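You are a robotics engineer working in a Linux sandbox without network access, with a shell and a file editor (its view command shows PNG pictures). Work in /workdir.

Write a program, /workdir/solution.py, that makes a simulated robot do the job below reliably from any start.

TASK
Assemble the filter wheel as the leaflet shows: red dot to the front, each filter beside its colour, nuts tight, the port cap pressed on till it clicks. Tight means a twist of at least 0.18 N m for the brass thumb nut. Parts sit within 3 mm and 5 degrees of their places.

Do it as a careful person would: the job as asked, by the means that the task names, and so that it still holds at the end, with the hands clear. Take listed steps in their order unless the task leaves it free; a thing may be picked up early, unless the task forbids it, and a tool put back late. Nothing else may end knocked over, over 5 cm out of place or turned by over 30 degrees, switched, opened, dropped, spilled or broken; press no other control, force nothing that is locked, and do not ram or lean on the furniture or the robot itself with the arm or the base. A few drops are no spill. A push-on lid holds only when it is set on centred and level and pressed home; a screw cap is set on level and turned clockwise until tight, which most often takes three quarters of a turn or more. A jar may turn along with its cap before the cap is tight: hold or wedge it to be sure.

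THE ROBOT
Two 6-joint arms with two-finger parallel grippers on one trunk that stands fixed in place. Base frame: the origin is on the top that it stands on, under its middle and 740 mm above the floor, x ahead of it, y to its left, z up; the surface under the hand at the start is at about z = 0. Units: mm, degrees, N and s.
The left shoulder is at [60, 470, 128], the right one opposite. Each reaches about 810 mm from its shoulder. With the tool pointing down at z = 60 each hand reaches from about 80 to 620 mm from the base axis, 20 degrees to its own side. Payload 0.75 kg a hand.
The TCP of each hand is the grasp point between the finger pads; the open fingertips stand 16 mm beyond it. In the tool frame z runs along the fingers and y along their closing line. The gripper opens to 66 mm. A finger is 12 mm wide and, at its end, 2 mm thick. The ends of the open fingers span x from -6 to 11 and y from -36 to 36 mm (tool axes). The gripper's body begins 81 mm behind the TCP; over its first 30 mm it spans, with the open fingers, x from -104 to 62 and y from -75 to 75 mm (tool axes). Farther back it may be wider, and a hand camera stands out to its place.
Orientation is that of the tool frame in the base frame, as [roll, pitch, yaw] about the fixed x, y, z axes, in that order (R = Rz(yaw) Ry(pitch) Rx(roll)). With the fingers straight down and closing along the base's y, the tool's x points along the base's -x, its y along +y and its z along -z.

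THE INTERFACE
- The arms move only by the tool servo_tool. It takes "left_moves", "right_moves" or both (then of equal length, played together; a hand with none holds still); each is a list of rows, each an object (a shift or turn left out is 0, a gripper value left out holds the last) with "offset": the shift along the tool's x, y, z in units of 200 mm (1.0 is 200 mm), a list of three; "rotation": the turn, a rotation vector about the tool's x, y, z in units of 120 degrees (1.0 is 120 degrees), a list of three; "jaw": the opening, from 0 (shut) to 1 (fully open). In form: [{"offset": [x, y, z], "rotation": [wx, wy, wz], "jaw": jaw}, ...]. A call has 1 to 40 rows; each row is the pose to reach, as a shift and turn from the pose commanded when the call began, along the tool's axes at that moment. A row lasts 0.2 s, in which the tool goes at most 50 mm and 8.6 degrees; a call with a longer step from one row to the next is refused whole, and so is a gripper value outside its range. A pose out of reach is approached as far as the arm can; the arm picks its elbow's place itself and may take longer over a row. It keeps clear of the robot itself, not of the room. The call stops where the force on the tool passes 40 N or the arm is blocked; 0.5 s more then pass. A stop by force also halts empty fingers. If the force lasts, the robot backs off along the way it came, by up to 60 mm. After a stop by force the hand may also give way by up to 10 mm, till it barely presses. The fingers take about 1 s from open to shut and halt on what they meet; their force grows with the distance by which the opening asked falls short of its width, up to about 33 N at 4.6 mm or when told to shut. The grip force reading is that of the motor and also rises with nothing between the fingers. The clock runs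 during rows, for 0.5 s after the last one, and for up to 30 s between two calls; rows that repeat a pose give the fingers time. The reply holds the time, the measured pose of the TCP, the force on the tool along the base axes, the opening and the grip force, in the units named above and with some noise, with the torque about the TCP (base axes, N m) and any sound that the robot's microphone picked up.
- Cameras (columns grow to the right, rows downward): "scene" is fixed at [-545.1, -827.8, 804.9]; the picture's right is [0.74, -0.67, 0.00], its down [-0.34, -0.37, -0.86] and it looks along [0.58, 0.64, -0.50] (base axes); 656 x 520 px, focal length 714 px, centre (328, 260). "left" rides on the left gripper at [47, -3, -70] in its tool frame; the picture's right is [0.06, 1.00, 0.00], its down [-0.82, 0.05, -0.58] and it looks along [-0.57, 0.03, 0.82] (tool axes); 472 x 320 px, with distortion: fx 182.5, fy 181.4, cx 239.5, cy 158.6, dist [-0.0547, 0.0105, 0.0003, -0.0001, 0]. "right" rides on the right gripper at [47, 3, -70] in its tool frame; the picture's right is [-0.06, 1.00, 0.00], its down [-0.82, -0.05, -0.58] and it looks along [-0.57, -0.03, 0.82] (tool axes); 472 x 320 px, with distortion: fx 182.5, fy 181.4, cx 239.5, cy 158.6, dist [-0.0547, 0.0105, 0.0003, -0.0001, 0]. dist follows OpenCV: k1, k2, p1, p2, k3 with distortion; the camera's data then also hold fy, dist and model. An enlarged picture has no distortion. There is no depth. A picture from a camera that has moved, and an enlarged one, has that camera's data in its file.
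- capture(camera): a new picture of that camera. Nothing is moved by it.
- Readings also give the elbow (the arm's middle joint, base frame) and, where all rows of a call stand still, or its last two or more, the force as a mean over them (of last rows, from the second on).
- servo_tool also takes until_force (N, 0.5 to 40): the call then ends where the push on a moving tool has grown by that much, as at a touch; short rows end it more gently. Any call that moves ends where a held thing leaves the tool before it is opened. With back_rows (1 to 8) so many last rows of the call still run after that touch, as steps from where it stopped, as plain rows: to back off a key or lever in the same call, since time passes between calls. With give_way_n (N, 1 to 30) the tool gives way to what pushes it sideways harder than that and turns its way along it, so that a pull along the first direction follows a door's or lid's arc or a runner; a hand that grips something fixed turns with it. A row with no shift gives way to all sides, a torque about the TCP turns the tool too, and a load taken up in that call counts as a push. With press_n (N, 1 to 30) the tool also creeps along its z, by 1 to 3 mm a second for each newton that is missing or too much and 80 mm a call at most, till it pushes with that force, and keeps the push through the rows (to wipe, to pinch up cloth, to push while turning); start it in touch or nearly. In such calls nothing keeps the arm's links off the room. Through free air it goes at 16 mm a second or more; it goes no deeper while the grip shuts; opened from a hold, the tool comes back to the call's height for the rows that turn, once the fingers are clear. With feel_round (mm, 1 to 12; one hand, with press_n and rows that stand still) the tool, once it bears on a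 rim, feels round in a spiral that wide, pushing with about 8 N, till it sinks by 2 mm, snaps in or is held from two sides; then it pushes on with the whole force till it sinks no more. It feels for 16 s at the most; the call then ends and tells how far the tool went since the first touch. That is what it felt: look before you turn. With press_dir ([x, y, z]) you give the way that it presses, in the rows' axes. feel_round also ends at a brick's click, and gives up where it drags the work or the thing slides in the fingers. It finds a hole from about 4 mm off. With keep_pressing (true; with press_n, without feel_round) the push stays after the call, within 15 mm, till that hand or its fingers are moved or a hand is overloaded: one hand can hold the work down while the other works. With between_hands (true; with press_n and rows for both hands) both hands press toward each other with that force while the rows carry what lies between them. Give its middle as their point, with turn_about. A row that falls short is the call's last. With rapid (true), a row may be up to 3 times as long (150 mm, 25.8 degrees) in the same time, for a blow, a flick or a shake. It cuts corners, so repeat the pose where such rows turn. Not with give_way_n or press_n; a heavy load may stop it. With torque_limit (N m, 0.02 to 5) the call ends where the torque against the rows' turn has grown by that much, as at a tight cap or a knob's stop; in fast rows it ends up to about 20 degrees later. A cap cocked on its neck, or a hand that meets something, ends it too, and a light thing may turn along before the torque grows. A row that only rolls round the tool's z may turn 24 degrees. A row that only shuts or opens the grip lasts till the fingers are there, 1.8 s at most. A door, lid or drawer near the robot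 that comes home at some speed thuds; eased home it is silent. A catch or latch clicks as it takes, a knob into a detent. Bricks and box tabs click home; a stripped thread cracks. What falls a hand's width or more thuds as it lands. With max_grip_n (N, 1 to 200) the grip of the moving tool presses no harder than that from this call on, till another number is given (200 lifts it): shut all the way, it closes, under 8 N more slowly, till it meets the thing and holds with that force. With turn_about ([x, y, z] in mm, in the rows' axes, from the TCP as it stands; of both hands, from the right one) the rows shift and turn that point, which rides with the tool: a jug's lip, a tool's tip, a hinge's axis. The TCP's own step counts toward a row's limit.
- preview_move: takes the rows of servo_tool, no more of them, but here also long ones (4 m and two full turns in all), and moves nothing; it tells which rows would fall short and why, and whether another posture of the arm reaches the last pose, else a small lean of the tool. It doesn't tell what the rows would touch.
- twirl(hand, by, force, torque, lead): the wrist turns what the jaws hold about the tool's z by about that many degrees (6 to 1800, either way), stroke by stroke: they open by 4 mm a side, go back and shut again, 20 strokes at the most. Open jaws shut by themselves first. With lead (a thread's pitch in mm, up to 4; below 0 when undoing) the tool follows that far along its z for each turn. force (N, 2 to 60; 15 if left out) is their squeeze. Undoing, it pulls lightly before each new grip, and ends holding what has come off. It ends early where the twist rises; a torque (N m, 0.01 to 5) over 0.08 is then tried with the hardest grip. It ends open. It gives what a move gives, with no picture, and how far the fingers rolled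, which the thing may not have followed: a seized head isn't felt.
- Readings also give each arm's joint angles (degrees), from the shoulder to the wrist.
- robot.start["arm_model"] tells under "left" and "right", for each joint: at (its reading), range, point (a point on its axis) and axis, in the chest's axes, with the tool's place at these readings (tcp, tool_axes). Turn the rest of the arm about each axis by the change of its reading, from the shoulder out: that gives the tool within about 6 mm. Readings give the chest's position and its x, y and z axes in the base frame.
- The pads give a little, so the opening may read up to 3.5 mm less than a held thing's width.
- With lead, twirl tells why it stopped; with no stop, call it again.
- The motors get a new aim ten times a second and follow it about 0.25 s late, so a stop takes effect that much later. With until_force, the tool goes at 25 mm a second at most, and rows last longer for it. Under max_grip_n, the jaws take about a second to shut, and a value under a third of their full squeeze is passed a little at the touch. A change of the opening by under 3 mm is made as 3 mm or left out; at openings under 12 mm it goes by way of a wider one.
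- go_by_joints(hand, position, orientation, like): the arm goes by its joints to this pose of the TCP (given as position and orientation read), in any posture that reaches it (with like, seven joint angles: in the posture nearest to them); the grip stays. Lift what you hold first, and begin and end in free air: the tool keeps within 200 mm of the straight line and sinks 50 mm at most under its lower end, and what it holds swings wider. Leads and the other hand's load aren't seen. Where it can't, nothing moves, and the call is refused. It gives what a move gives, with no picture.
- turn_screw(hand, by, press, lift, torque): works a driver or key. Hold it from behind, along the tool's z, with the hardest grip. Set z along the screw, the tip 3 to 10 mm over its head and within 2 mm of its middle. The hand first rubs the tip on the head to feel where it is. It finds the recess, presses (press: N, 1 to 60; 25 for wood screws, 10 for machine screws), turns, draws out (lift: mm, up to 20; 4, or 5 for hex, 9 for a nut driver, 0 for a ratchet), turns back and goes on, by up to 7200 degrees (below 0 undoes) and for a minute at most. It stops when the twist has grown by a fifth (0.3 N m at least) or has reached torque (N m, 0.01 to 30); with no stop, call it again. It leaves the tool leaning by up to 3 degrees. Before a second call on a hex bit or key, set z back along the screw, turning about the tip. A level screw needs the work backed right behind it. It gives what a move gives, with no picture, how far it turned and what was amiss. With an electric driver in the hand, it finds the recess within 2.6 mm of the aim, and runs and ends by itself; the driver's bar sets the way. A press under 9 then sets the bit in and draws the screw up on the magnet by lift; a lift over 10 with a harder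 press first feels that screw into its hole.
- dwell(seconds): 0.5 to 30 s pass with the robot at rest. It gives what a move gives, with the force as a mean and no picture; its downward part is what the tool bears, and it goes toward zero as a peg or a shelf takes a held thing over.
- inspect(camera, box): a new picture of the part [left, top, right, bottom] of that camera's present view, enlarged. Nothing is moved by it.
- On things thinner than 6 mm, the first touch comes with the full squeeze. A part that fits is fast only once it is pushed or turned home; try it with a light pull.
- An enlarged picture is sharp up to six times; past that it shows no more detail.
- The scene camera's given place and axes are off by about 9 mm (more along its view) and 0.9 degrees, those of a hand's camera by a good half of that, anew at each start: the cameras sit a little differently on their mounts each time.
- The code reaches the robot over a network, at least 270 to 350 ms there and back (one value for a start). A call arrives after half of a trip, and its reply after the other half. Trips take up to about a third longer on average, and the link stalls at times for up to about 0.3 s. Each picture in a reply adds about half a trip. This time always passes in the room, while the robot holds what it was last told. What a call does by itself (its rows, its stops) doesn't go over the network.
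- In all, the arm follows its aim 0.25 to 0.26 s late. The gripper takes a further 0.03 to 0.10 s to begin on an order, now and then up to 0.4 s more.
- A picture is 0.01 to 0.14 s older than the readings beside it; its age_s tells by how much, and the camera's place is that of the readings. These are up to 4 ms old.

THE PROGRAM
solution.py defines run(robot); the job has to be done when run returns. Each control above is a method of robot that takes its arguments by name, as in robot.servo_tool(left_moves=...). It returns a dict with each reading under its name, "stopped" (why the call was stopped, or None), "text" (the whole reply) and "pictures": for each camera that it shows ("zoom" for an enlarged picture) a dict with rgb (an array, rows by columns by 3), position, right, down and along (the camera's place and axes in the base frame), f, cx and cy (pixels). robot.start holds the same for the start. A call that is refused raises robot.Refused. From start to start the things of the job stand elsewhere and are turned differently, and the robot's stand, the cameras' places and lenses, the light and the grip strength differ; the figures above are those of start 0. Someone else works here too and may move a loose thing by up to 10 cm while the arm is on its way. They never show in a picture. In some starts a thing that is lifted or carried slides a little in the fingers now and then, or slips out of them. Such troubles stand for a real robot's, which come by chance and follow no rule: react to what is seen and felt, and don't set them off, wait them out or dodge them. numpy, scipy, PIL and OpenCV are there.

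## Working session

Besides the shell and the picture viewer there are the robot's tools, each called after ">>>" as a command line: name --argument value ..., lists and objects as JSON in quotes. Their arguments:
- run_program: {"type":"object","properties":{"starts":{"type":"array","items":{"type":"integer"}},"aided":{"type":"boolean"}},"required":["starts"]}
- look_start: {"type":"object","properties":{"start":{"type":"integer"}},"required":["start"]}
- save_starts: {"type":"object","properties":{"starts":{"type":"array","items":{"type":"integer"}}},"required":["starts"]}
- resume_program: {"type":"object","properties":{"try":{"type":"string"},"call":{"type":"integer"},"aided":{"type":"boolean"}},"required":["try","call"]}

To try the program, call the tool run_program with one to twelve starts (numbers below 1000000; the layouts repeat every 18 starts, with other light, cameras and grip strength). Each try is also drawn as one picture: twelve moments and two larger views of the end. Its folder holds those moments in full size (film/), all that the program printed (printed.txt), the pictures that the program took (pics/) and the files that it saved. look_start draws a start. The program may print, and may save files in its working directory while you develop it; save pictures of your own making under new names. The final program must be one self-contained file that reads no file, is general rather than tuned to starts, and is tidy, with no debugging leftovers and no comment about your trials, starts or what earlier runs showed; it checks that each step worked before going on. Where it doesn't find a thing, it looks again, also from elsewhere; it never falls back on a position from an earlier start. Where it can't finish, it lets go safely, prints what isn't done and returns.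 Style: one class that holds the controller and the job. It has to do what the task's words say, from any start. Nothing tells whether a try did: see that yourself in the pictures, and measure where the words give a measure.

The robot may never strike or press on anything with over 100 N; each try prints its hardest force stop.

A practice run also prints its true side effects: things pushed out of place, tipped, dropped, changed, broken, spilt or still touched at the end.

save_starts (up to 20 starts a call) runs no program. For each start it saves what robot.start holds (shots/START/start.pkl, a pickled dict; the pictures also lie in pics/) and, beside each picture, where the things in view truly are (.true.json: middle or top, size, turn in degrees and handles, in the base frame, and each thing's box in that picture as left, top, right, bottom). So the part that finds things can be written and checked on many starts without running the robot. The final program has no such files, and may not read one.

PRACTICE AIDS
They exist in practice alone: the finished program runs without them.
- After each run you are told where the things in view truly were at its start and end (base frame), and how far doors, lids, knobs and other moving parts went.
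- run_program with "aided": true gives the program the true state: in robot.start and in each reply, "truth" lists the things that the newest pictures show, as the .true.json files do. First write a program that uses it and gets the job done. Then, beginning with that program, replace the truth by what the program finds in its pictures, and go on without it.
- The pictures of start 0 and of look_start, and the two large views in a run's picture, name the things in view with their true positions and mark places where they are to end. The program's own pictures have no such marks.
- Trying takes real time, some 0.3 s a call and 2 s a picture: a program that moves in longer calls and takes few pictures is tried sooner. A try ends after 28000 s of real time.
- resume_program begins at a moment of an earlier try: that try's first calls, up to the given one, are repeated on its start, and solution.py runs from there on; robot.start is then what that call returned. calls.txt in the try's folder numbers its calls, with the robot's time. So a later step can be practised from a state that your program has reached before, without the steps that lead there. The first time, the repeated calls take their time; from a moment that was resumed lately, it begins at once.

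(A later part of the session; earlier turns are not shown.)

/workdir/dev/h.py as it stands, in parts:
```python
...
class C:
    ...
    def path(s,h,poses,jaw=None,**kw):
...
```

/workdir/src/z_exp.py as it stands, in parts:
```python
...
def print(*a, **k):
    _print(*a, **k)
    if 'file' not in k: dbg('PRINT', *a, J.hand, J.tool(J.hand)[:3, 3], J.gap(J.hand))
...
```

>>> run_program --starts '[200,202,203,204,206,207,208,210,211,213]'

```text
start 200: the program ran to its end; ended at 1741 s after 943 calls; force stops 0; side effects: none; picture: runs/027_start200/film.png
truly, at the start (base frame, mm): thrust bush middle [458.0, -275.0, 5.0], turned 46.0 degrees; pocket wheel middle [168.0, -95.0, 11.0], turned -42.0 degrees; red filter cell middle [586.0, -174.0, 8.0], turned 51.0 degrees; orange filter cell middle [336.0, -162.0, 8.0], turned -132.0 degrees; yellow filter cell middle [269.0, -316.0, 8.0], turned 51.0 degrees; green filter cell middle [389.0, -314.0, 8.0], turned 2.0 degrees; teal filter cell middle [185.0, -226.0, 8.0], turned 89.0 degrees; blue filter cell middle [459.0, -218.0, 8.0], turned 18.0 degrees; purple filter cell middle [117.0, 30.0, 8.0], turned 126.0 degrees; grey filter cell middle [392.0, -209.0, 8.0], turned 66.0 degrees; clear wheel cover middle [191.0, 244.0, 13.0], turned 24.0 degrees; brass thumb nut middle [457.0, 58.0, 7.0], turned -56.0 degrees; brass thumb nut middle [456.0, 186.0, 7.0], turned -127.0 degrees; brass thumb nut middle [357.0, 218.0, 7.0], turned 89.0 degrees; port cap middle [379.0, 358.0, 6.0], turned -107.0 degrees; filter wheel leaflet middle [600.0, 107.0, 133.0], turned -89.0 degrees
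truly, at the end (base frame, mm): pocket wheel middle [305.0, 75.0, 47.0], turned -90.0 degrees; red filter cell middle [263.0, 75.0, 46.0], turned -66.0 degrees; orange filter cell middle [275.0, 45.0, 46.0], turned -122.0 degrees; yellow filter cell middle [305.0, 33.0, 46.0], turned 180.0 degrees; green filter cell middle [334.0, 45.0, 46.0], turned 106.0 degrees; teal filter cell middle [347.0, 74.0, 46.0], turned 140.0 degrees; blue filter cell middle [335.0, 104.0, 46.0], turned 26.0 degrees; purple filter cell middle [306.0, 116.0, 46.0], turned 138.0 degrees; grey filter cell middle [275.0, 105.0, 46.0], turned 134.0 degrees; clear wheel cover middle [308.0, 75.0, 75.0], turned -90.0 degrees; brass thumb nut middle [243.0, 13.0, 73.0], turned -1.0 degrees; brass thumb nut middle [243.0, 137.0, 73.0], turned -115.0 degrees; brass thumb nut middle [373.0, 75.0, 73.0], turned 116.0 degrees; port cap middle [264.0, 75.0, 75.0], turned 173.0 degrees; beam splitter head middle [310.0, 425.0, 21.0], turned -90.0 degrees; screen clip middle [225.0, 420.0, 13.0], turned -90.0 degrees
The filter wheel is assembled.

start 202: the program ran to its end; ended at 2084 s after 1104 calls; force stops 0; side effects: none; picture: runs/027_start202/film.png
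truly, at the start (base frame, mm): thrust bush middle [400.0, -164.0, 5.0], turned 132.0 degrees; pocket wheel middle [225.0, -92.0, 11.0], turned -43.0 degrees; red filter cell middle [442.0, -47.0, 8.0], turned 81.0 degrees; orange filter cell middle [339.0, -368.0, 8.0], turned 153.0 degrees; yellow filter cell middle [121.0, -221.0, 8.0], turned -130.0 degrees; green filter cell middle [355.0, -42.0, 8.0], turned 26.0 degrees; teal filter cell middle [369.0, -264.0, 8.0], turned 15.0 degrees; blue filter cell middle [201.0, -248.0, 8.0], turned -100.0 degrees; purple filter cell middle [169.0, 29.0, 8.0], turned 88.0 degrees; grey filter cell middle [371.0, 166.0, 8.0], turned 161.0 degrees; clear wheel cover middle [235.0, 269.0, 13.0], turned -93.0 degrees; brass thumb nut middle [425.0, 166.0, 7.0], turned -38.0 degrees; brass thumb nut middle [358.0, 293.0, 7.0], turned -61.0 degrees; brass thumb nut middle [454.0, 348.0, 7.0], turned -116.0 degrees; port cap middle [370.0, 360.0, 6.0], turned -59.0 degrees; filter wheel leaflet middle [599.0, 75.0, 133.0], turned -90.0 degrees
truly, at the end (base frame, mm): pocket wheel middle [305.0, 75.0, 47.0], turned -90.0 degrees; red filter cell middle [263.0, 75.0, 46.0], turned 57.0 degrees; orange filter cell middle [275.0, 45.0, 46.0], turned 143.0 degrees; yellow filter cell middle [305.0, 33.0, 46.0], turned -120.0 degrees; green filter cell middle [334.0, 45.0, 46.0], turned -53.0 degrees; teal filter cell middle [347.0, 75.0, 46.0], turned -116.0 degrees; blue filter cell middle [335.0, 104.0, 46.0], turned -27.0 degrees; purple filter cell middle [305.0, 116.0, 46.0], turned 129.0 degrees; grey filter cell middle [275.0, 104.0, 46.0], turned -60.0 degrees; clear wheel cover middle [306.0, 75.0, 75.0], turned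 -90.0 degrees; brass thumb nut middle [243.0, 137.0, 73.0], turned 23.0 degrees; brass thumb nut middle [243.0, 13.0, 73.0], turned -86.0 degrees; brass thumb nut middle [373.0, 75.0, 73.0], turned -179.0 degrees; port cap middle [262.0, 75.0, 75.0], turned -54.0 degrees; beam splitter head middle [310.0, 425.0, 21.0], turned -90.0 degrees; screen clip middle [225.0, 420.0, 13.0], turned -90.0 degrees
fitting the wheel: the left hand does not get down to [227. -87.  28.]
fitting the green cell: the left hand does not get down to [356. -37.  24.]
fitting the cover: it does not go on its seat
The filter wheel is assembled.

start 203: the program ran to its end; ended at 1846 s after 1002 calls; force stops 0; side effects: none; picture: runs/027_start203/film.png
truly, at the start (base frame, mm): thrust bush middle [548.0, -150.0, 5.0], turned 113.0 degrees; pocket wheel middle [252.0, -146.0, 11.0], turned -32.0 degrees; red filter cell middle [480.0, -329.0, 8.0], turned -50.0 degrees; orange filter cell middle [200.0, 23.0, 8.0], turned 14.0 degrees; yellow filter cell middle [371.0, -207.0, 8.0], turned 59.0 degrees; green filter cell middle [367.0, -94.0, 8.0], turned -138.0 degrees; teal filter cell middle [425.0, 115.0, 8.0], turned 99.0 degrees; blue filter cell middle [466.0, 47.0, 8.0], turned -99.0 degrees; purple filter cell middle [437.0, -255.0, 8.0], turned 14.0 degrees; grey filter cell middle [365.0, -259.0, 8.0], turned -89.0 degrees; clear wheel cover middle [98.0, 183.0, 13.0], turned 87.0 degrees; brass thumb nut middle [321.0, 241.0, 7.0], turned 177.0 degrees; brass thumb nut middle [410.0, 208.0, 7.0], turned -76.0 degrees; brass thumb nut middle [342.0, 359.0, 7.0], turned -61.0 degrees; port cap middle [430.0, 341.0, 6.0], turned -73.0 degrees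; filter wheel leaflet middle [601.0, 122.0, 133.0], turned -90.0 degrees
truly, at the end (base frame, mm): pocket wheel middle [305.0, 75.0, 47.0], turned -89.0 degrees; red filter cell middle [264.0, 74.0, 46.0], turned -74.0 degrees; orange filter cell middle [276.0, 45.0, 46.0], turned -25.0 degrees; yellow filter cell middle [306.0, 33.0, 46.0], turned 117.0 degrees; green filter cell middle [335.0, 45.0, 46.0], turned -144.0 degrees; teal filter cell middle [347.0, 76.0, 46.0], turned -11.0 degrees; blue filter cell middle [335.0, 105.0, 46.0], turned -18.0 degrees; purple filter cell middle [305.0, 117.0, 46.0], turned -159.0 degrees; grey filter cell middle [275.0, 104.0, 46.0], turned -21.0 degrees; clear wheel cover middle [306.0, 75.0, 75.0], turned -90.0 degrees; brass thumb nut middle [243.0, 137.0, 73.0], turned -61.0 degrees; brass thumb nut middle [243.0, 13.0, 73.0], turned -97.0 degrees; port cap middle [262.0, 75.0, 75.0], turned -48.0 degrees; beam splitter head middle [310.0, 425.0, 21.0], turned -90.0 degrees; screen clip middle [225.0, 420.0, 13.0], turned -90.0 degrees; mirror head middle [396.0, 425.0, 23.0], turned -90.0 degrees
fitting the red cell: the fingers have not got it
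The filter wheel is assembled.

start 204: the program ran to its end; ended at 1626 s after 865 calls; force stops 0; side effects: none; picture: runs/027_start204/film.png
truly, at the start (base frame, mm): thrust bush middle [318.0, -403.0, 5.0], turned 160.0 degrees; pocket wheel middle [290.0, -253.0, 11.0], turned -165.0 degrees; red filter cell middle [446.0, -291.0, 8.0], turned -171.0 degrees; orange filter cell middle [87.0, -238.0, 8.0], turned -10.0 degrees; yellow filter cell middle [400.0, -288.0, 8.0], turned -179.0 degrees; green filter cell middle [271.0, -395.0, 8.0], turned 148.0 degrees; teal filter cell middle [87.0, -161.0, 8.0], turned 173.0 degrees; blue filter cell middle [442.0, -104.0, 8.0], turned 37.0 degrees; purple filter cell middle [432.0, -28.0, 8.0], turned 21.0 degrees; grey filter cell middle [171.0, -137.0, 8.0], turned -96.0 degrees; clear wheel cover middle [167.0, 178.0, 13.0], turned -105.0 degrees; brass thumb nut middle [415.0, 72.0, 7.0], turned 13.0 degrees; brass thumb nut middle [363.0, 154.0, 7.0], turned -117.0 degrees; brass thumb nut middle [349.0, 269.0, 7.0], turned -104.0 degrees; port cap middle [447.0, 173.0, 6.0], turned -63.0 degrees; beam splitter head middle [310.0, 405.0, 21.0], turned -90.0 degrees
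truly, at the end (base frame, mm): pocket wheel middle [305.0, -25.0, 47.0], turned -90.0 degrees; red filter cell middle [263.0, -25.0, 46.0], turned -138.0 degrees; orange filter cell middle [275.0, -54.0, 46.0], turned 110.0 degrees; yellow filter cell middle [305.0, -67.0, 46.0], turned -121.0 degrees; green filter cell middle [334.0, -55.0, 46.0], turned -91.0 degrees; teal filter cell middle [347.0, -26.0, 46.0], turned -159.0 degrees; blue filter cell middle [335.0, 4.0, 46.0], turned -162.0 degrees; purple filter cell middle [305.0, 16.0, 46.0], turned -125.0 degrees; grey filter cell middle [276.0, 5.0, 46.0], turned 165.0 degrees; clear wheel cover middle [306.0, -24.0, 75.0], turned -90.0 degrees; brass thumb nut middle [243.0, -87.0, 73.0], turned 19.0 degrees; brass thumb nut middle [243.0, 37.0, 73.0], turned -91.0 degrees; brass thumb nut middle [373.0, -25.0, 73.0], turned 112.0 degrees; port cap middle [262.0, -24.0, 75.0], turned -42.0 degrees; diode laser head middle [224.0, 405.0, 21.0], turned -90.0 degrees; beam splitter head middle [310.0, 405.0, 21.0], turned -90.0 degrees
The filter wheel is assembled.

start 206: the program ran to its end; ended at 1915 s after 994 calls; force stops 0; side effects: none; picture: runs/027_start206/film.png
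truly, at the start (base frame, mm): thrust bush middle [312.0, -246.0, 5.0], turned -178.0 degrees; pocket wheel middle [152.0, -82.0, 11.0], turned 95.0 degrees; red filter cell middle [101.0, 123.0, 8.0], turned 108.0 degrees; orange filter cell middle [301.0, -155.0, 8.0], turned 50.0 degrees; yellow filter cell middle [551.0, -189.0, 8.0], turned -151.0 degrees; green filter cell middle [311.0, -64.0, 8.0], turned 36.0 degrees; teal filter cell middle [486.0, -177.0, 8.0], turned -111.0 degrees; blue filter cell middle [207.0, -201.0, 8.0], turned -179.0 degrees; purple filter cell middle [131.0, -242.0, 8.0], turned -100.0 degrees; grey filter cell middle [391.0, -103.0, 8.0], turned -136.0 degrees; clear wheel cover middle [163.0, 265.0, 13.0], turned 51.0 degrees; brass thumb nut middle [423.0, 148.0, 7.0], turned 49.0 degrees; brass thumb nut middle [348.0, 317.0, 7.0], turned -63.0 degrees; brass thumb nut middle [340.0, 255.0, 7.0], turned -126.0 degrees; port cap middle [441.0, 333.0, 6.0], turned -122.0 degrees; filter wheel leaflet middle [599.0, 75.0, 133.0], turned -90.0 degrees
truly, at the end (base frame, mm): pocket wheel middle [305.0, 75.0, 47.0], turned -90.0 degrees; red filter cell middle [263.0, 75.0, 46.0], turned 90.0 degrees; orange filter cell middle [275.0, 45.0, 46.0], turned 141.0 degrees; yellow filter cell middle [305.0, 33.0, 46.0], turned 71.0 degrees; green filter cell middle [335.0, 45.0, 46.0], turned -53.0 degrees; teal filter cell middle [347.0, 74.0, 46.0], turned -143.0 degrees; blue filter cell middle [334.0, 104.0, 46.0], turned -61.0 degrees; purple filter cell middle [305.0, 116.0, 46.0], turned 106.0 degrees; grey filter cell middle [275.0, 104.0, 46.0], turned 124.0 degrees; clear wheel cover middle [306.0, 75.0, 75.0],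 turned -90.0 degrees; brass thumb nut middle [243.0, 13.0, 73.0], turned 108.0 degrees; brass thumb nut middle [243.0, 137.0, 73.0], turned -61.0 degrees; brass thumb nut middle [373.0, 75.0, 73.0], turned -128.0 degrees; port cap middle [262.0, 75.0, 75.0], turned 150.0 degrees; beam splitter head middle [310.0, 425.0, 21.0], turned -90.0 degrees; screen clip middle [225.0, 420.0, 13.0], turned -90.0 degrees
The filter wheel is assembled.

start 207: the program ran to its end; ended at 1618 s after 850 calls; force stops 0; side effects: none; picture: runs/027_start207/film.png
truly, at the start (base frame, mm): thrust bush middle [127.0, -57.0, 5.0], turned 62.0 degrees; pocket wheel middle [219.0, -314.0, 11.0], turned -51.0 degrees; red filter cell middle [188.0, -190.0, 8.0], turned -37.0 degrees; orange filter cell middle [367.0, -327.0, 8.0], turned 137.0 degrees; yellow filter cell middle [557.0, -402.0, 8.0], turned 86.0 degrees; green filter cell middle [483.0, -381.0, 8.0], turned -5.0 degrees; teal filter cell middle [429.0, -150.0, 8.0], turned 40.0 degrees; blue filter cell middle [181.0, -464.0, 8.0], turned 171.0 degrees; purple filter cell middle [433.0, -271.0, 8.0], turned 179.0 degrees; grey filter cell middle [435.0, 4.0, 8.0], turned 150.0 degrees; clear wheel cover middle [226.0, 64.0, 13.0], turned 175.0 degrees; brass thumb nut middle [340.0, -17.0, 7.0], turned 138.0 degrees; brass thumb nut middle [378.0, 46.0, 7.0], turned -77.0 degrees; brass thumb nut middle [354.0, 149.0, 7.0], turned -71.0 degrees; port cap middle [418.0, 131.0, 6.0], turned -103.0 degrees; beam splitter head middle [310.0, 225.0, 21.0], turned -90.0 degrees
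truly, at the end (base frame, mm): pocket wheel middle [305.0, -125.0, 47.0], turned -89.0 degrees; red filter cell middle [263.0, -126.0, 46.0], turned -95.0 degrees; orange filter cell middle [276.0, -155.0, 46.0], turned -53.0 degrees; yellow filter cell middle [306.0, -167.0, 46.0], turned 146.0 degrees; green filter cell middle [335.0, -154.0, 46.0], turned 105.0 degrees; teal filter cell middle [347.0, -125.0, 46.0], turned -40.0 degrees; blue filter cell middle [334.0, -95.0, 46.0], turned -69.0 degrees; purple filter cell middle [304.0, -83.0, 46.0], turned 70.0 degrees; grey filter cell middle [275.0, -96.0, 46.0], turned 150.0 degrees; clear wheel cover middle [308.0, -124.0, 75.0], turned -90.0 degrees; brass thumb nut middle [373.0, -125.0, 73.0], turned 87.0 degrees; brass thumb nut middle [243.0, -63.0, 73.0], turned -75.0 degrees; brass thumb nut middle [243.0, -187.0, 73.0], turned -141.0 degrees; port cap middle [264.0, -125.0, 75.0], turned 174.0 degrees; diode laser head middle [224.0, 305.0, 21.0], turned -90.0 degrees; beam splitter head middle [310.0, 305.0, 21.0], turned -90.0 degrees
The filter wheel is assembled.

start 208: the program ran to its end; ended at 1828 s after 981 calls; force stops 0; side effects: none; picture: runs/027_start208/film.png
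truly, at the start (base frame, mm): thrust bush middle [102.0, -183.0, 5.0], turned 29.0 degrees; pocket wheel middle [233.0, -99.0, 11.0], turned 144.0 degrees; red filter cell middle [469.0, -314.0, 8.0], turned -102.0 degrees; orange filter cell middle [534.0, -190.0, 8.0], turned -27.0 degrees; yellow filter cell middle [460.0, -195.0, 8.0], turned -95.0 degrees; green filter cell middle [398.0, -160.0, 8.0], turned 27.0 degrees; teal filter cell middle [144.0, -258.0, 8.0], turned 16.0 degrees; blue filter cell middle [284.0, -222.0, 8.0], turned 14.0 degrees; purple filter cell middle [342.0, -233.0, 8.0], turned 75.0 degrees; grey filter cell middle [427.0, 49.0, 8.0], turned -75.0 degrees; clear wheel cover middle [243.0, 289.0, 13.0], turned -171.0 degrees; brass thumb nut middle [464.0, 114.0, 7.0], turned -113.0 degrees; brass thumb nut middle [366.0, 263.0, 7.0], turned -91.0 degrees; brass thumb nut middle [457.0, 360.0, 7.0], turned -89.0 degrees; port cap middle [440.0, 223.0, 6.0], turned -114.0 degrees; filter wheel leaflet middle [601.0, 77.0, 133.0], turned -90.0 degrees
truly, at the end (base frame, mm): pocket wheel middle [305.0, 75.0, 47.0], turned -90.0 degrees; red filter cell middle [263.0, 74.0, 46.0], turned -78.0 degrees; orange filter cell middle [276.0, 45.0, 46.0], turned 164.0 degrees; yellow filter cell middle [305.0, 33.0, 46.0], turned -130.0 degrees; green filter cell middle [335.0, 45.0, 46.0], turned 15.0 degrees; teal filter cell middle [347.0, 75.0, 46.0], turned 140.0 degrees; blue filter cell middle [334.0, 105.0, 46.0], turned 50.0 degrees; purple filter cell middle [305.0, 117.0, 46.0], turned -6.0 degrees; grey filter cell middle [275.0, 104.0, 46.0], turned -8.0 degrees; clear wheel cover middle [307.0, 74.0, 75.0], turned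 -90.0 degrees; brass thumb nut middle [243.0, 13.0, 73.0], turned -118.0 degrees; brass thumb nut middle [243.0, 137.0, 73.0], turned -115.0 degrees; brass thumb nut middle [373.0, 75.0, 73.0], turned -90.0 degrees; port cap middle [263.0, 74.0, 75.0], turned -166.0 degrees; diode laser head middle [224.0, 505.0, 21.0], turned -90.0 degrees; screen clip middle [225.0, 420.0, 13.0], turned -90.0 degrees
The filter wheel is assembled.

start 210: the program ran to its end; ended at 1641 s after 881 calls; force stops 0; side effects: none; picture: runs/027_start210/film.png
truly, at the start (base frame, mm): thrust bush middle [443.0, -183.0, 5.0], turned 15.0 degrees; pocket wheel middle [206.0, -218.0, 11.0], turned -168.0 degrees; red filter cell middle [523.0, -455.0, 8.0], turned 67.0 degrees; orange filter cell middle [563.0, -341.0, 8.0], turned 84.0 degrees; yellow filter cell middle [345.0, -198.0, 8.0], turned 4.0 degrees; green filter cell middle [325.0, -321.0, 8.0], turned 131.0 degrees; teal filter cell middle [249.0, -323.0, 8.0], turned 114.0 degrees; blue filter cell middle [429.0, -51.0, 8.0], turned -38.0 degrees; purple filter cell middle [404.0, -251.0, 8.0], turned -83.0 degrees; grey filter cell middle [137.0, -58.0, 8.0], turned -173.0 degrees; clear wheel cover middle [229.0, 100.0, 13.0], turned -49.0 degrees; brass thumb nut middle [399.0, 81.0, 7.0], turned -30.0 degrees; brass thumb nut middle [412.0, 135.0, 7.0], turned 4.0 degrees; brass thumb nut middle [497.0, 176.0, 7.0], turned -69.0 degrees; port cap middle [465.0, 90.0, 6.0], turned -98.0 degrees; mirror head middle [396.0, 355.0, 23.0], turned -90.0 degrees
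truly, at the end (base frame, mm): pocket wheel middle [305.0, -75.0, 47.0], turned -90.0 degrees; red filter cell middle [263.0, -75.0, 46.0], turned 176.0 degrees; orange filter cell middle [275.0, -104.0, 46.0], turned -87.0 degrees; yellow filter cell middle [305.0, -116.0, 46.0], turned 33.0 degrees; green filter cell middle [335.0, -105.0, 46.0], turned 140.0 degrees; teal filter cell middle [347.0, -75.0, 46.0], turned -165.0 degrees; blue filter cell middle [335.0, -45.0, 46.0], turned -19.0 degrees; purple filter cell middle [305.0, -33.0, 46.0], turned 6.0 degrees; grey filter cell middle [276.0, -45.0, 46.0], turned -173.0 degrees; clear wheel cover middle [307.0, -74.0, 75.0], turned -90.0 degrees; brass thumb nut middle [243.0, -137.0, 73.0], turned 20.0 degrees; brass thumb nut middle [373.0, -75.0, 73.0], turned 36.0 degrees; brass thumb nut middle [243.0, -13.0, 73.0], turned 150.0 degrees; port cap middle [263.0, -74.0, 75.0], turned -5.0 degrees; diode laser head middle [224.0, 355.0, 21.0], turned -90.0 degrees; beam splitter head middle [310.0, 355.0, 21.0], turned -90.0 degrees
fitting the port cap: the fingers have not got it
The filter wheel is assembled.

start 211: the program ran to its end; ended at 1731 s after 872 calls; force stops 0; side effects: none; picture: runs/027_start211/film.png
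truly, at the start (base frame, mm): thrust bush middle [451.0, -287.0, 5.0], turned 159.0 degrees; pocket wheel middle [241.0, -302.0, 11.0], turned -120.0 degrees; red filter cell middle [392.0, -445.0, 8.0], turned 102.0 degrees; orange filter cell middle [380.0, -306.0, 8.0], turned 43.0 degrees; yellow filter cell middle [410.0, -82.0, 8.0], turned -158.0 degrees; green filter cell middle [297.0, -498.0, 8.0], turned -4.0 degrees; teal filter cell middle [483.0, -342.0, 8.0], turned 168.0 degrees; blue filter cell middle [424.0, -221.0, 8.0], turned 156.0 degrees; purple filter cell middle [171.0, -113.0, 8.0], turned -49.0 degrees; grey filter cell middle [372.0, 77.0, 8.0], turned 103.0 degrees; clear wheel cover middle [205.0, 83.0, 13.0], turned 81.0 degrees; brass thumb nut middle [351.0, 4.0, 7.0], turned -28.0 degrees; brass thumb nut middle [350.0, 126.0, 7.0], turned -77.0 degrees; brass thumb nut middle [404.0, 144.0, 7.0], turned -109.0 degrees; port cap middle [424.0, 3.0, 6.0], turned 82.0 degrees; interferometer leaflet middle [599.0, 530.0, 133.0], turned -90.0 degrees
truly, at the end (base frame, mm): pocket wheel middle [305.0, -125.0, 47.0], turned -91.0 degrees; red filter cell middle [263.0, -125.0, 46.0], turned 62.0 degrees; orange filter cell middle [276.0, -154.0, 46.0], turned -168.0 degrees; yellow filter cell middle [305.0, -167.0, 46.0], turned 0.0 degrees; green filter cell middle [334.0, -155.0, 46.0], turned 107.0 degrees; teal filter cell middle [347.0, -125.0, 46.0], turned 38.0 degrees; blue filter cell middle [335.0, -96.0, 46.0], turned -43.0 degrees; purple filter cell middle [306.0, -83.0, 46.0], turned -118.0 degrees; grey filter cell middle [276.0, -95.0, 46.0], turned 82.0 degrees; clear wheel cover middle [306.0, -125.0,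 75.0], turned -90.0 degrees; brass thumb nut middle [373.0, -125.0, 73.0], turned -41.0 degrees; brass thumb nut middle [243.0, -63.0, 73.0], turned -59.0 degrees; brass thumb nut middle [243.0, -187.0, 73.0], turned -86.0 degrees; port cap middle [262.0, -125.0, 75.0], turned 97.0 degrees; diode laser head middle [224.0, 305.0, 21.0], turned -90.0 degrees; beam splitter head middle [310.0, 305.0, 21.0], turned -90.0 degrees
The filter wheel is assembled.

start 213: the program ran to its end; ended at 1740 s after 915 calls; force stops 0; side effects: none; picture: runs/027_start213/film.png
truly, at the start (base frame, mm): thrust bush middle [342.0, -210.0, 5.0], turned -57.0 degrees; pocket wheel middle [149.0, -66.0, 11.0], turned 177.0 degrees; red filter cell middle [405.0, -169.0, 8.0], turned -105.0 degrees; orange filter cell middle [307.0, -313.0, 8.0], turned -143.0 degrees; yellow filter cell middle [533.0, -164.0, 8.0], turned 61.0 degrees; green filter cell middle [379.0, 219.0, 8.0], turned 30.0 degrees; teal filter cell middle [170.0, 46.0, 8.0], turned 122.0 degrees; blue filter cell middle [403.0, 7.0, 8.0], turned 110.0 degrees; purple filter cell middle [377.0, -314.0, 8.0], turned -31.0 degrees; grey filter cell middle [294.0, 198.0, 8.0], turned -126.0 degrees; clear wheel cover middle [142.0, 254.0, 13.0], turned 40.0 degrees; brass thumb nut middle [411.0, 133.0, 7.0], turned 63.0 degrees; brass thumb nut middle [344.0, 280.0, 7.0], turned -72.0 degrees; brass thumb nut middle [426.0, 369.0, 7.0], turned -67.0 degrees; port cap middle [462.0, 309.0, 6.0], turned -91.0 degrees; filter wheel leaflet middle [597.0, 95.0, 133.0], turned -91.0 degrees
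truly, at the end (base frame, mm): pocket wheel middle [305.0, 75.0, 47.0], turned -90.0 degrees; red filter cell middle [264.0, 75.0, 46.0], turned -6.0 degrees; orange filter cell middle [275.0, 45.0, 46.0], turned -114.0 degrees; yellow filter cell middle [305.0, 33.0, 46.0], turned 148.0 degrees; green filter cell middle [335.0, 45.0, 46.0], turned 87.0 degrees; teal filter cell middle [347.0, 74.0, 46.0], turned 60.0 degrees; blue filter cell middle [335.0, 104.0, 46.0], turned 58.0 degrees; purple filter cell middle [306.0, 117.0, 46.0], turned -15.0 degrees; grey filter cell middle [276.0, 105.0, 46.0], turned -76.0 degrees; clear wheel cover middle [308.0, 74.0, 75.0], turned -90.0 degrees; brass thumb nut middle [243.0, 13.0, 73.0], turned -27.0 degrees; brass thumb nut middle [243.0, 137.0, 73.0], turned -150.0 degrees; brass thumb nut middle [373.0, 75.0, 73.0], turned -98.0 degrees; port cap middle [264.0, 74.0, 75.0], turned 165.0 degrees; beam splitter head middle [310.0, 425.0, 21.0], turned -90.0 degrees; screen clip middle [225.0, 420.0, 13.0], turned -90.0 degrees
The filter wheel is assembled.
```

```bash
cd /workdir; md5sum solution.py final_v1.py; ls runs/027_start203 runs/027_start203/film; ls runs/027_start203/pics | tail -12; tail -5 runs/027_start203/calls.txt | cut -c1-200
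```

```text
1ea295c200a47848544a6025b466d189  solution.py
1ea295c200a47848544a6025b466d189  final_v1.py
runs/027_start203:
calls.txt
film
film.png
pics
printed.txt
solution.py

runs/027_start203/film:
00_0s.png
01_53s.png
02_105s.png
03_177s.png
04_282s.png
05_440s.png
06_670s.png
07_826s.png
08_1016s.png
09_1252s.png
10_1547s.png
11_1846s.png
903_zoom.json
903_zoom.png
907_left.json
907_left.png
908_zoom.json
908_zoom.png
920_zoom.json
920_zoom.png
921_zoom.json
921_zoom.png
931_zoom.json
931_zoom.png
998 1837.6 s servo_tool
999 1838.6 s servo_tool
1000 1840.4 s servo_tool
1001 1844.2 s servo_tool
1002 1845.4 s servo_tool
```

View /workdir/runs/027_start203/film.png

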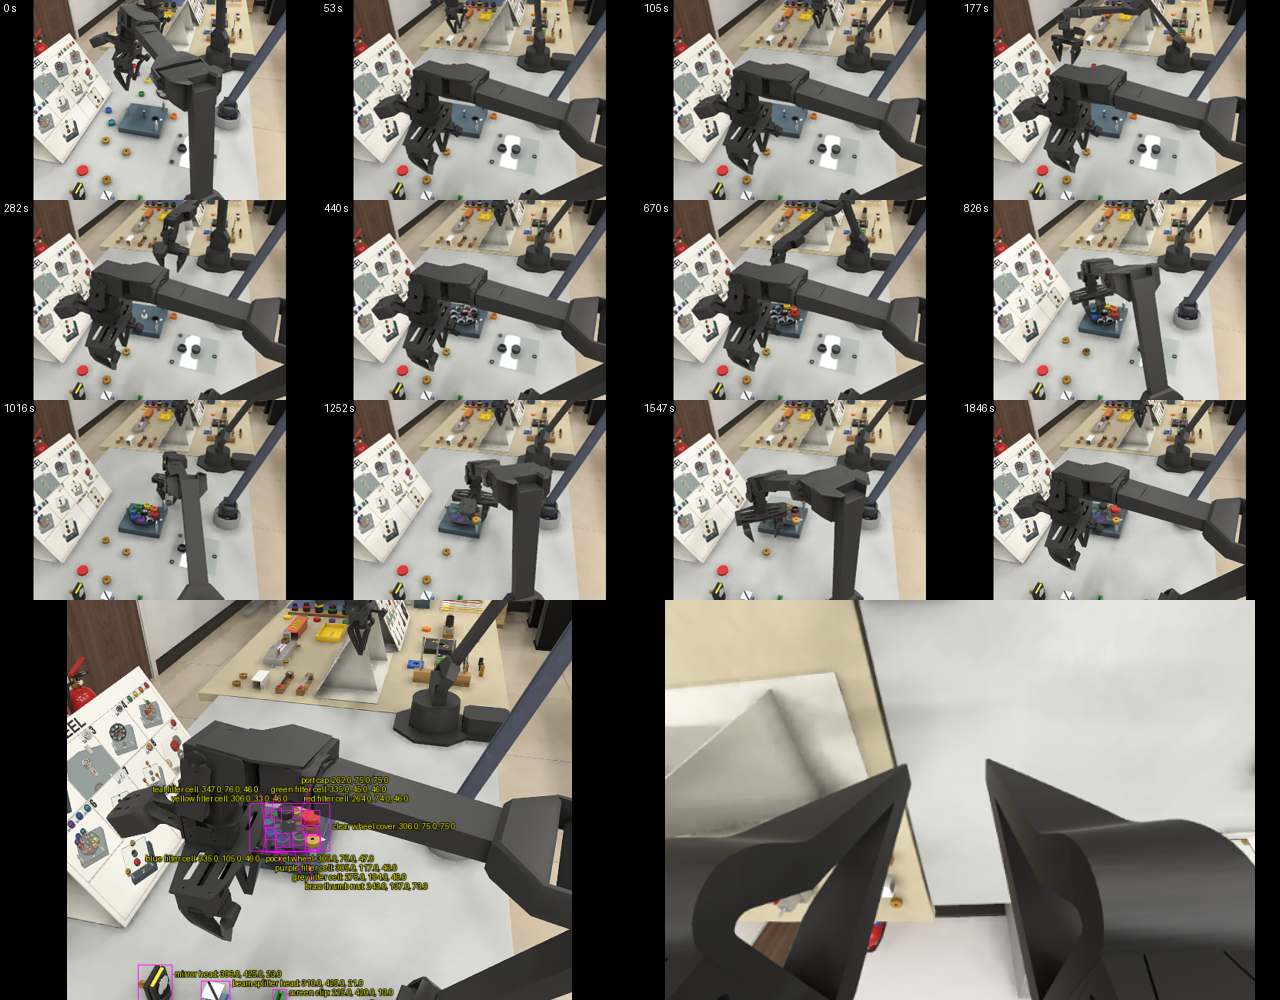

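```bash
cd /workdir && cat > /tmp/sheet.py <<'E'
import sys,glob,cv2,numpy as np,os
run,lo,hi,out=sys.argv[1],int(sys.argv[2]),int(sys.argv[3]),sys.argv[4]
fs=sorted(glob.glob(run+'/pics/*.png'),key=lambda f:int(os.path.basename(f).split('_')[0]))
print([os.path.basename(f)[:-4] for f in fs][-14:], len(fs))
fs=[f for f in fs if lo<=int(os.path.basename(f).split('_')[0])<=hi]
ims=[]
for f in fs:
    im=cv2.resize(cv2.imread(f),(400,272)); cv2.putText(im,os.path.basename(f)[:-4],(4,20),0,.6,(0,0,255),2); ims.append(im)
while len(ims)%4: ims.append(ims[0]*0)
cv2.imwrite(out,np.vstack([np.hstack(ims[i:i+4]) for i in range(0,len(ims),4)]))
E
python3 /tmp/sheet.py runs/027_start203 900 1100 /tmp/s203.png
```

```text
['833_zoom', '903_zoom', '907_left', '908_zoom', '920_zoom', '921_zoom', '931_zoom', '1024_zoom', '1028_left', '1029_zoom', '1042_zoom', '1043_zoom', '1056_zoom', '1064_zoom'] 160
```

View /tmp/s203.png

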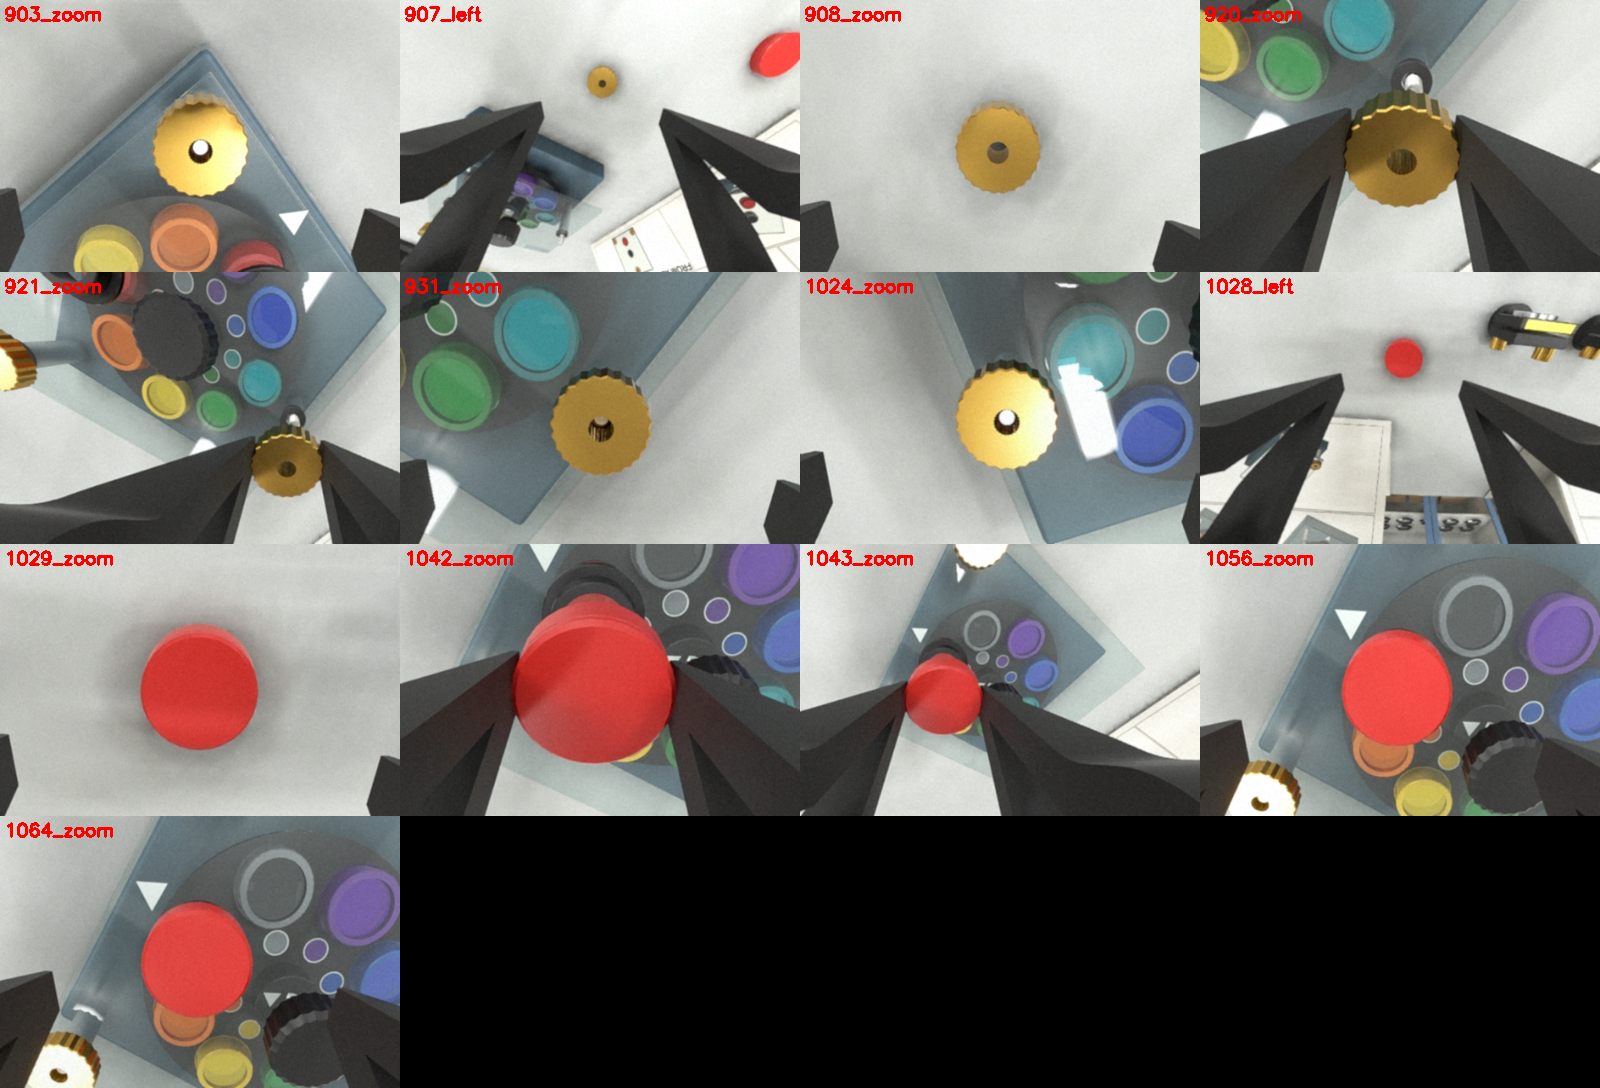

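```bash
cd /workdir && ls runs/027_start202/pics/*.png | xargs -n1 basename | sort -n | tr '\n' ' ' | sed 's/.png//g'; echo; python3 /tmp/sheet.py runs/027_start202 118 260 /tmp/s202a.png
```

```text
000_left 000_right 000_scene 002_left 005_right 007_left 010_left 013_left 015_left 018_left 020_left 024_right 027_right 030_right 032_right 035_right 037_right 040_right 041_zoom 044_right 045_zoom 048_right 049_zoom 053_right 054_zoom 057_right 058_zoom 061_right 062_zoom 065_right 066_zoom 068_right 069_zoom 073_left 074_zoom 077_left 078_zoom 080_left 081_zoom 086_left 087_zoom 089_left 090_zoom 093_left 094_zoom 096_left 097_zoom 100_left 101_zoom 106_left 107_left 116_right 117_zoom 130_zoom 147_left 148_zoom 159_zoom 160_zoom 173_zoom 175_zoom 176_zoom 184_zoom 190_left 191_zoom 213_left 214_zoom 232_left 233_zoom 247_zoom 252_zoom 253_zoom 254_left 260_right 261_zoom 271_zoom 287_left 288_zoom 298_zoom 299_zoom 311_zoom 317_right 318_zoom 333_zoom 334_zoom 345_zoom 350_right 351_zoom 366_zoom 367_zoom 379_zoom 380_zoom 395_zoom 396_zoom 407_zoom 414_left 415_zoom 439_left 440_zoom 453_zoom 454_zoom 466_zoom 474_right 475_zoom 487_zoom 502_left 503_zoom 517_zoom 518_zoom 530_zoom 532_zoom 533_zoom 539_right 540_zoom 555_zoom 569_left 570_zoom 582_zoom 583_zoom 595_zoom 600_left 601_zoom 612_zoom 613_zoom 625_zoom 630_left 631_zoom 643_zoom 644_zoom 659_zoom 665_zoom 666_zoom 667_left 690_zoom 691_zoom 692_left 696_left 697_left 711_left 712_zoom 720_left 721_zoom 730_left 731_zoom 741_left 755_left 756_left 769_left 770_zoom 782_left 786_left 787_zoom 796_zoom 797_zoom 807_zoom 893_zoom 897_left 898_zoom 907_zoom 908_zoom 919_zoom 1013_zoom 1017_left 1018_zoom 1027_zoom 1028_zoom 1038_zoom 1131_zoom 1135_left 1136_zoom 1145_zoom 1146_zoom 1160_zoom 1168_zoom 
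['919_zoom', '1013_zoom', '1017_left', '1018_zoom', '1027_zoom', '1028_zoom', '1038_zoom', '1131_zoom', '1135_left', '1136_zoom', '1145_zoom', '1146_zoom', '1160_zoom', '1168_zoom'] 173
```

View /tmp/s202a.png

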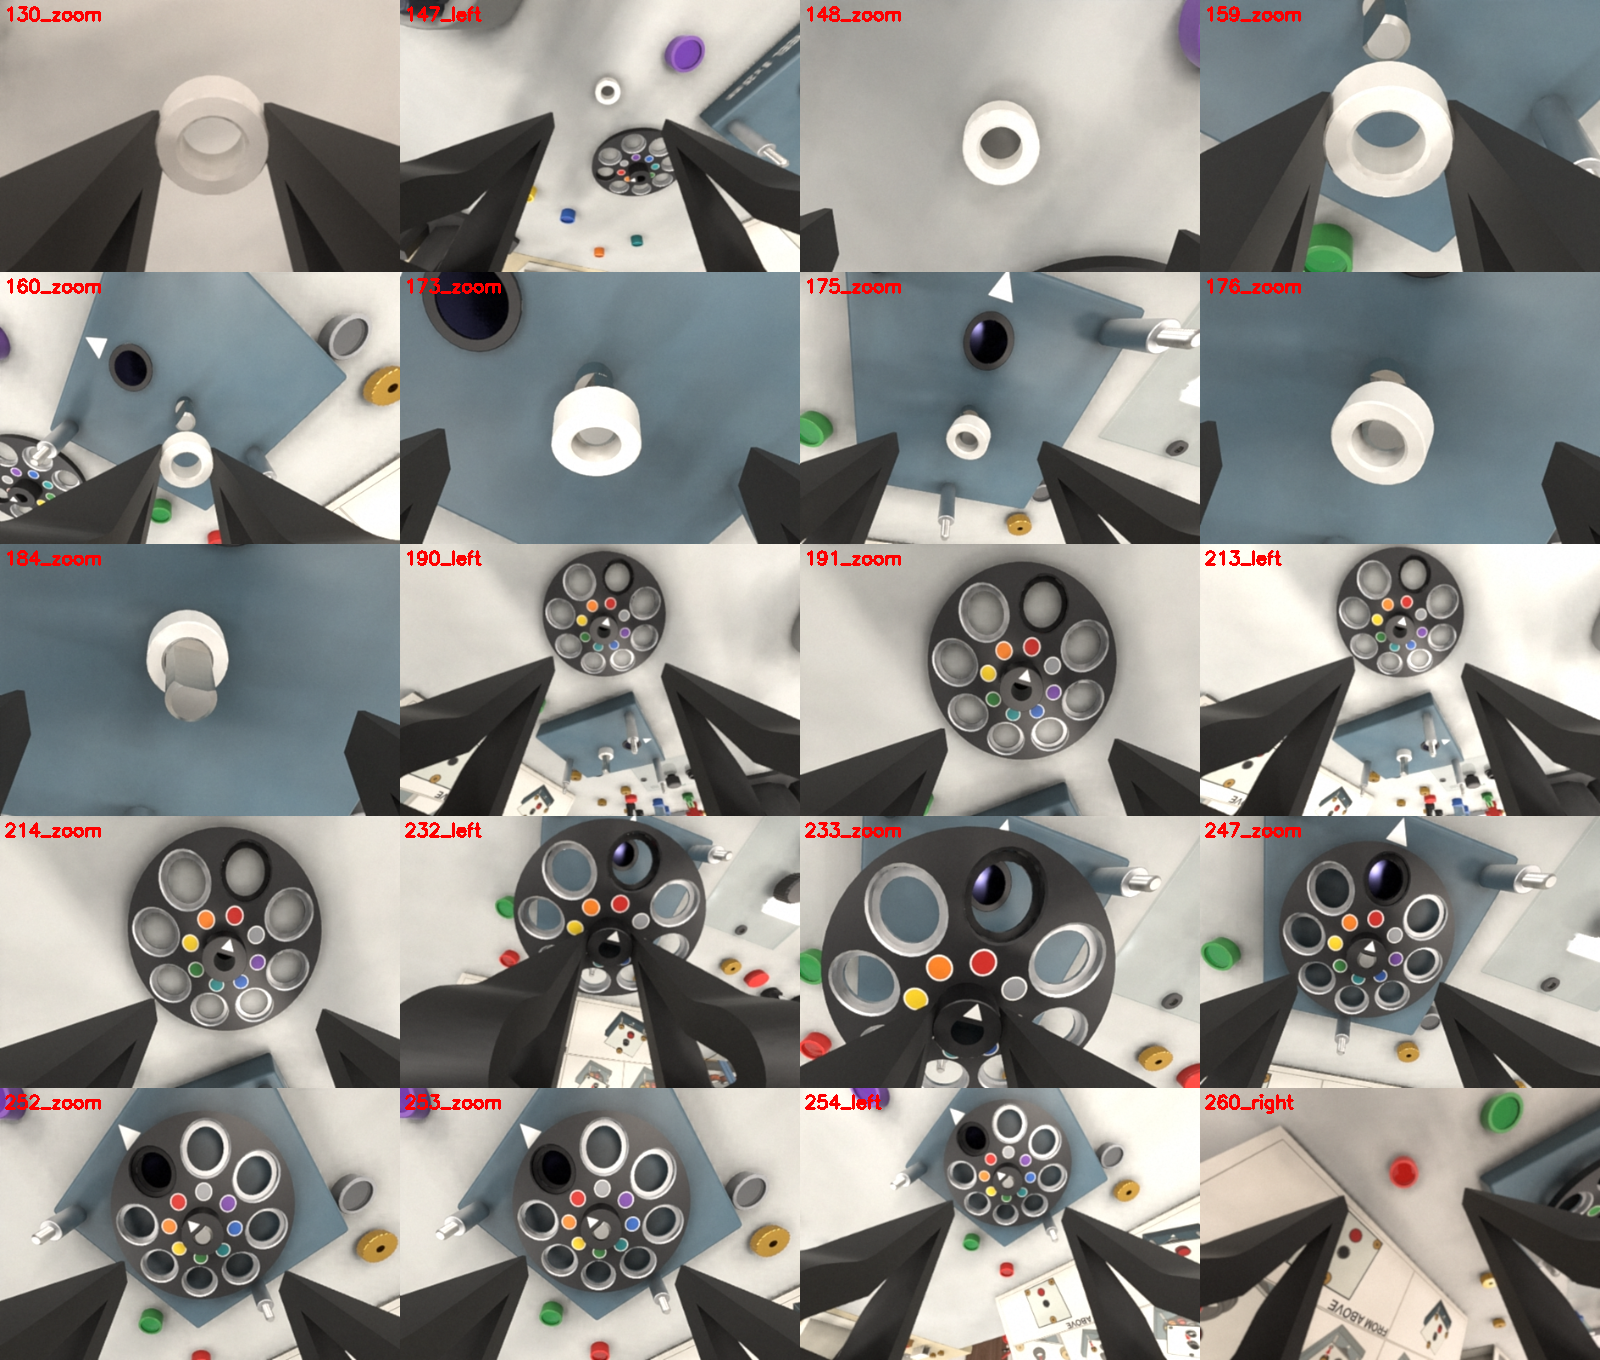

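```bash
cd /workdir && python3 /tmp/sheet.py runs/027_start202 660 790 /tmp/s202b.png
```

```text
['919_zoom', '1013_zoom', '1017_left', '1018_zoom', '1027_zoom', '1028_zoom', '1038_zoom', '1131_zoom', '1135_left', '1136_zoom', '1145_zoom', '1146_zoom', '1160_zoom', '1168_zoom'] 173
```

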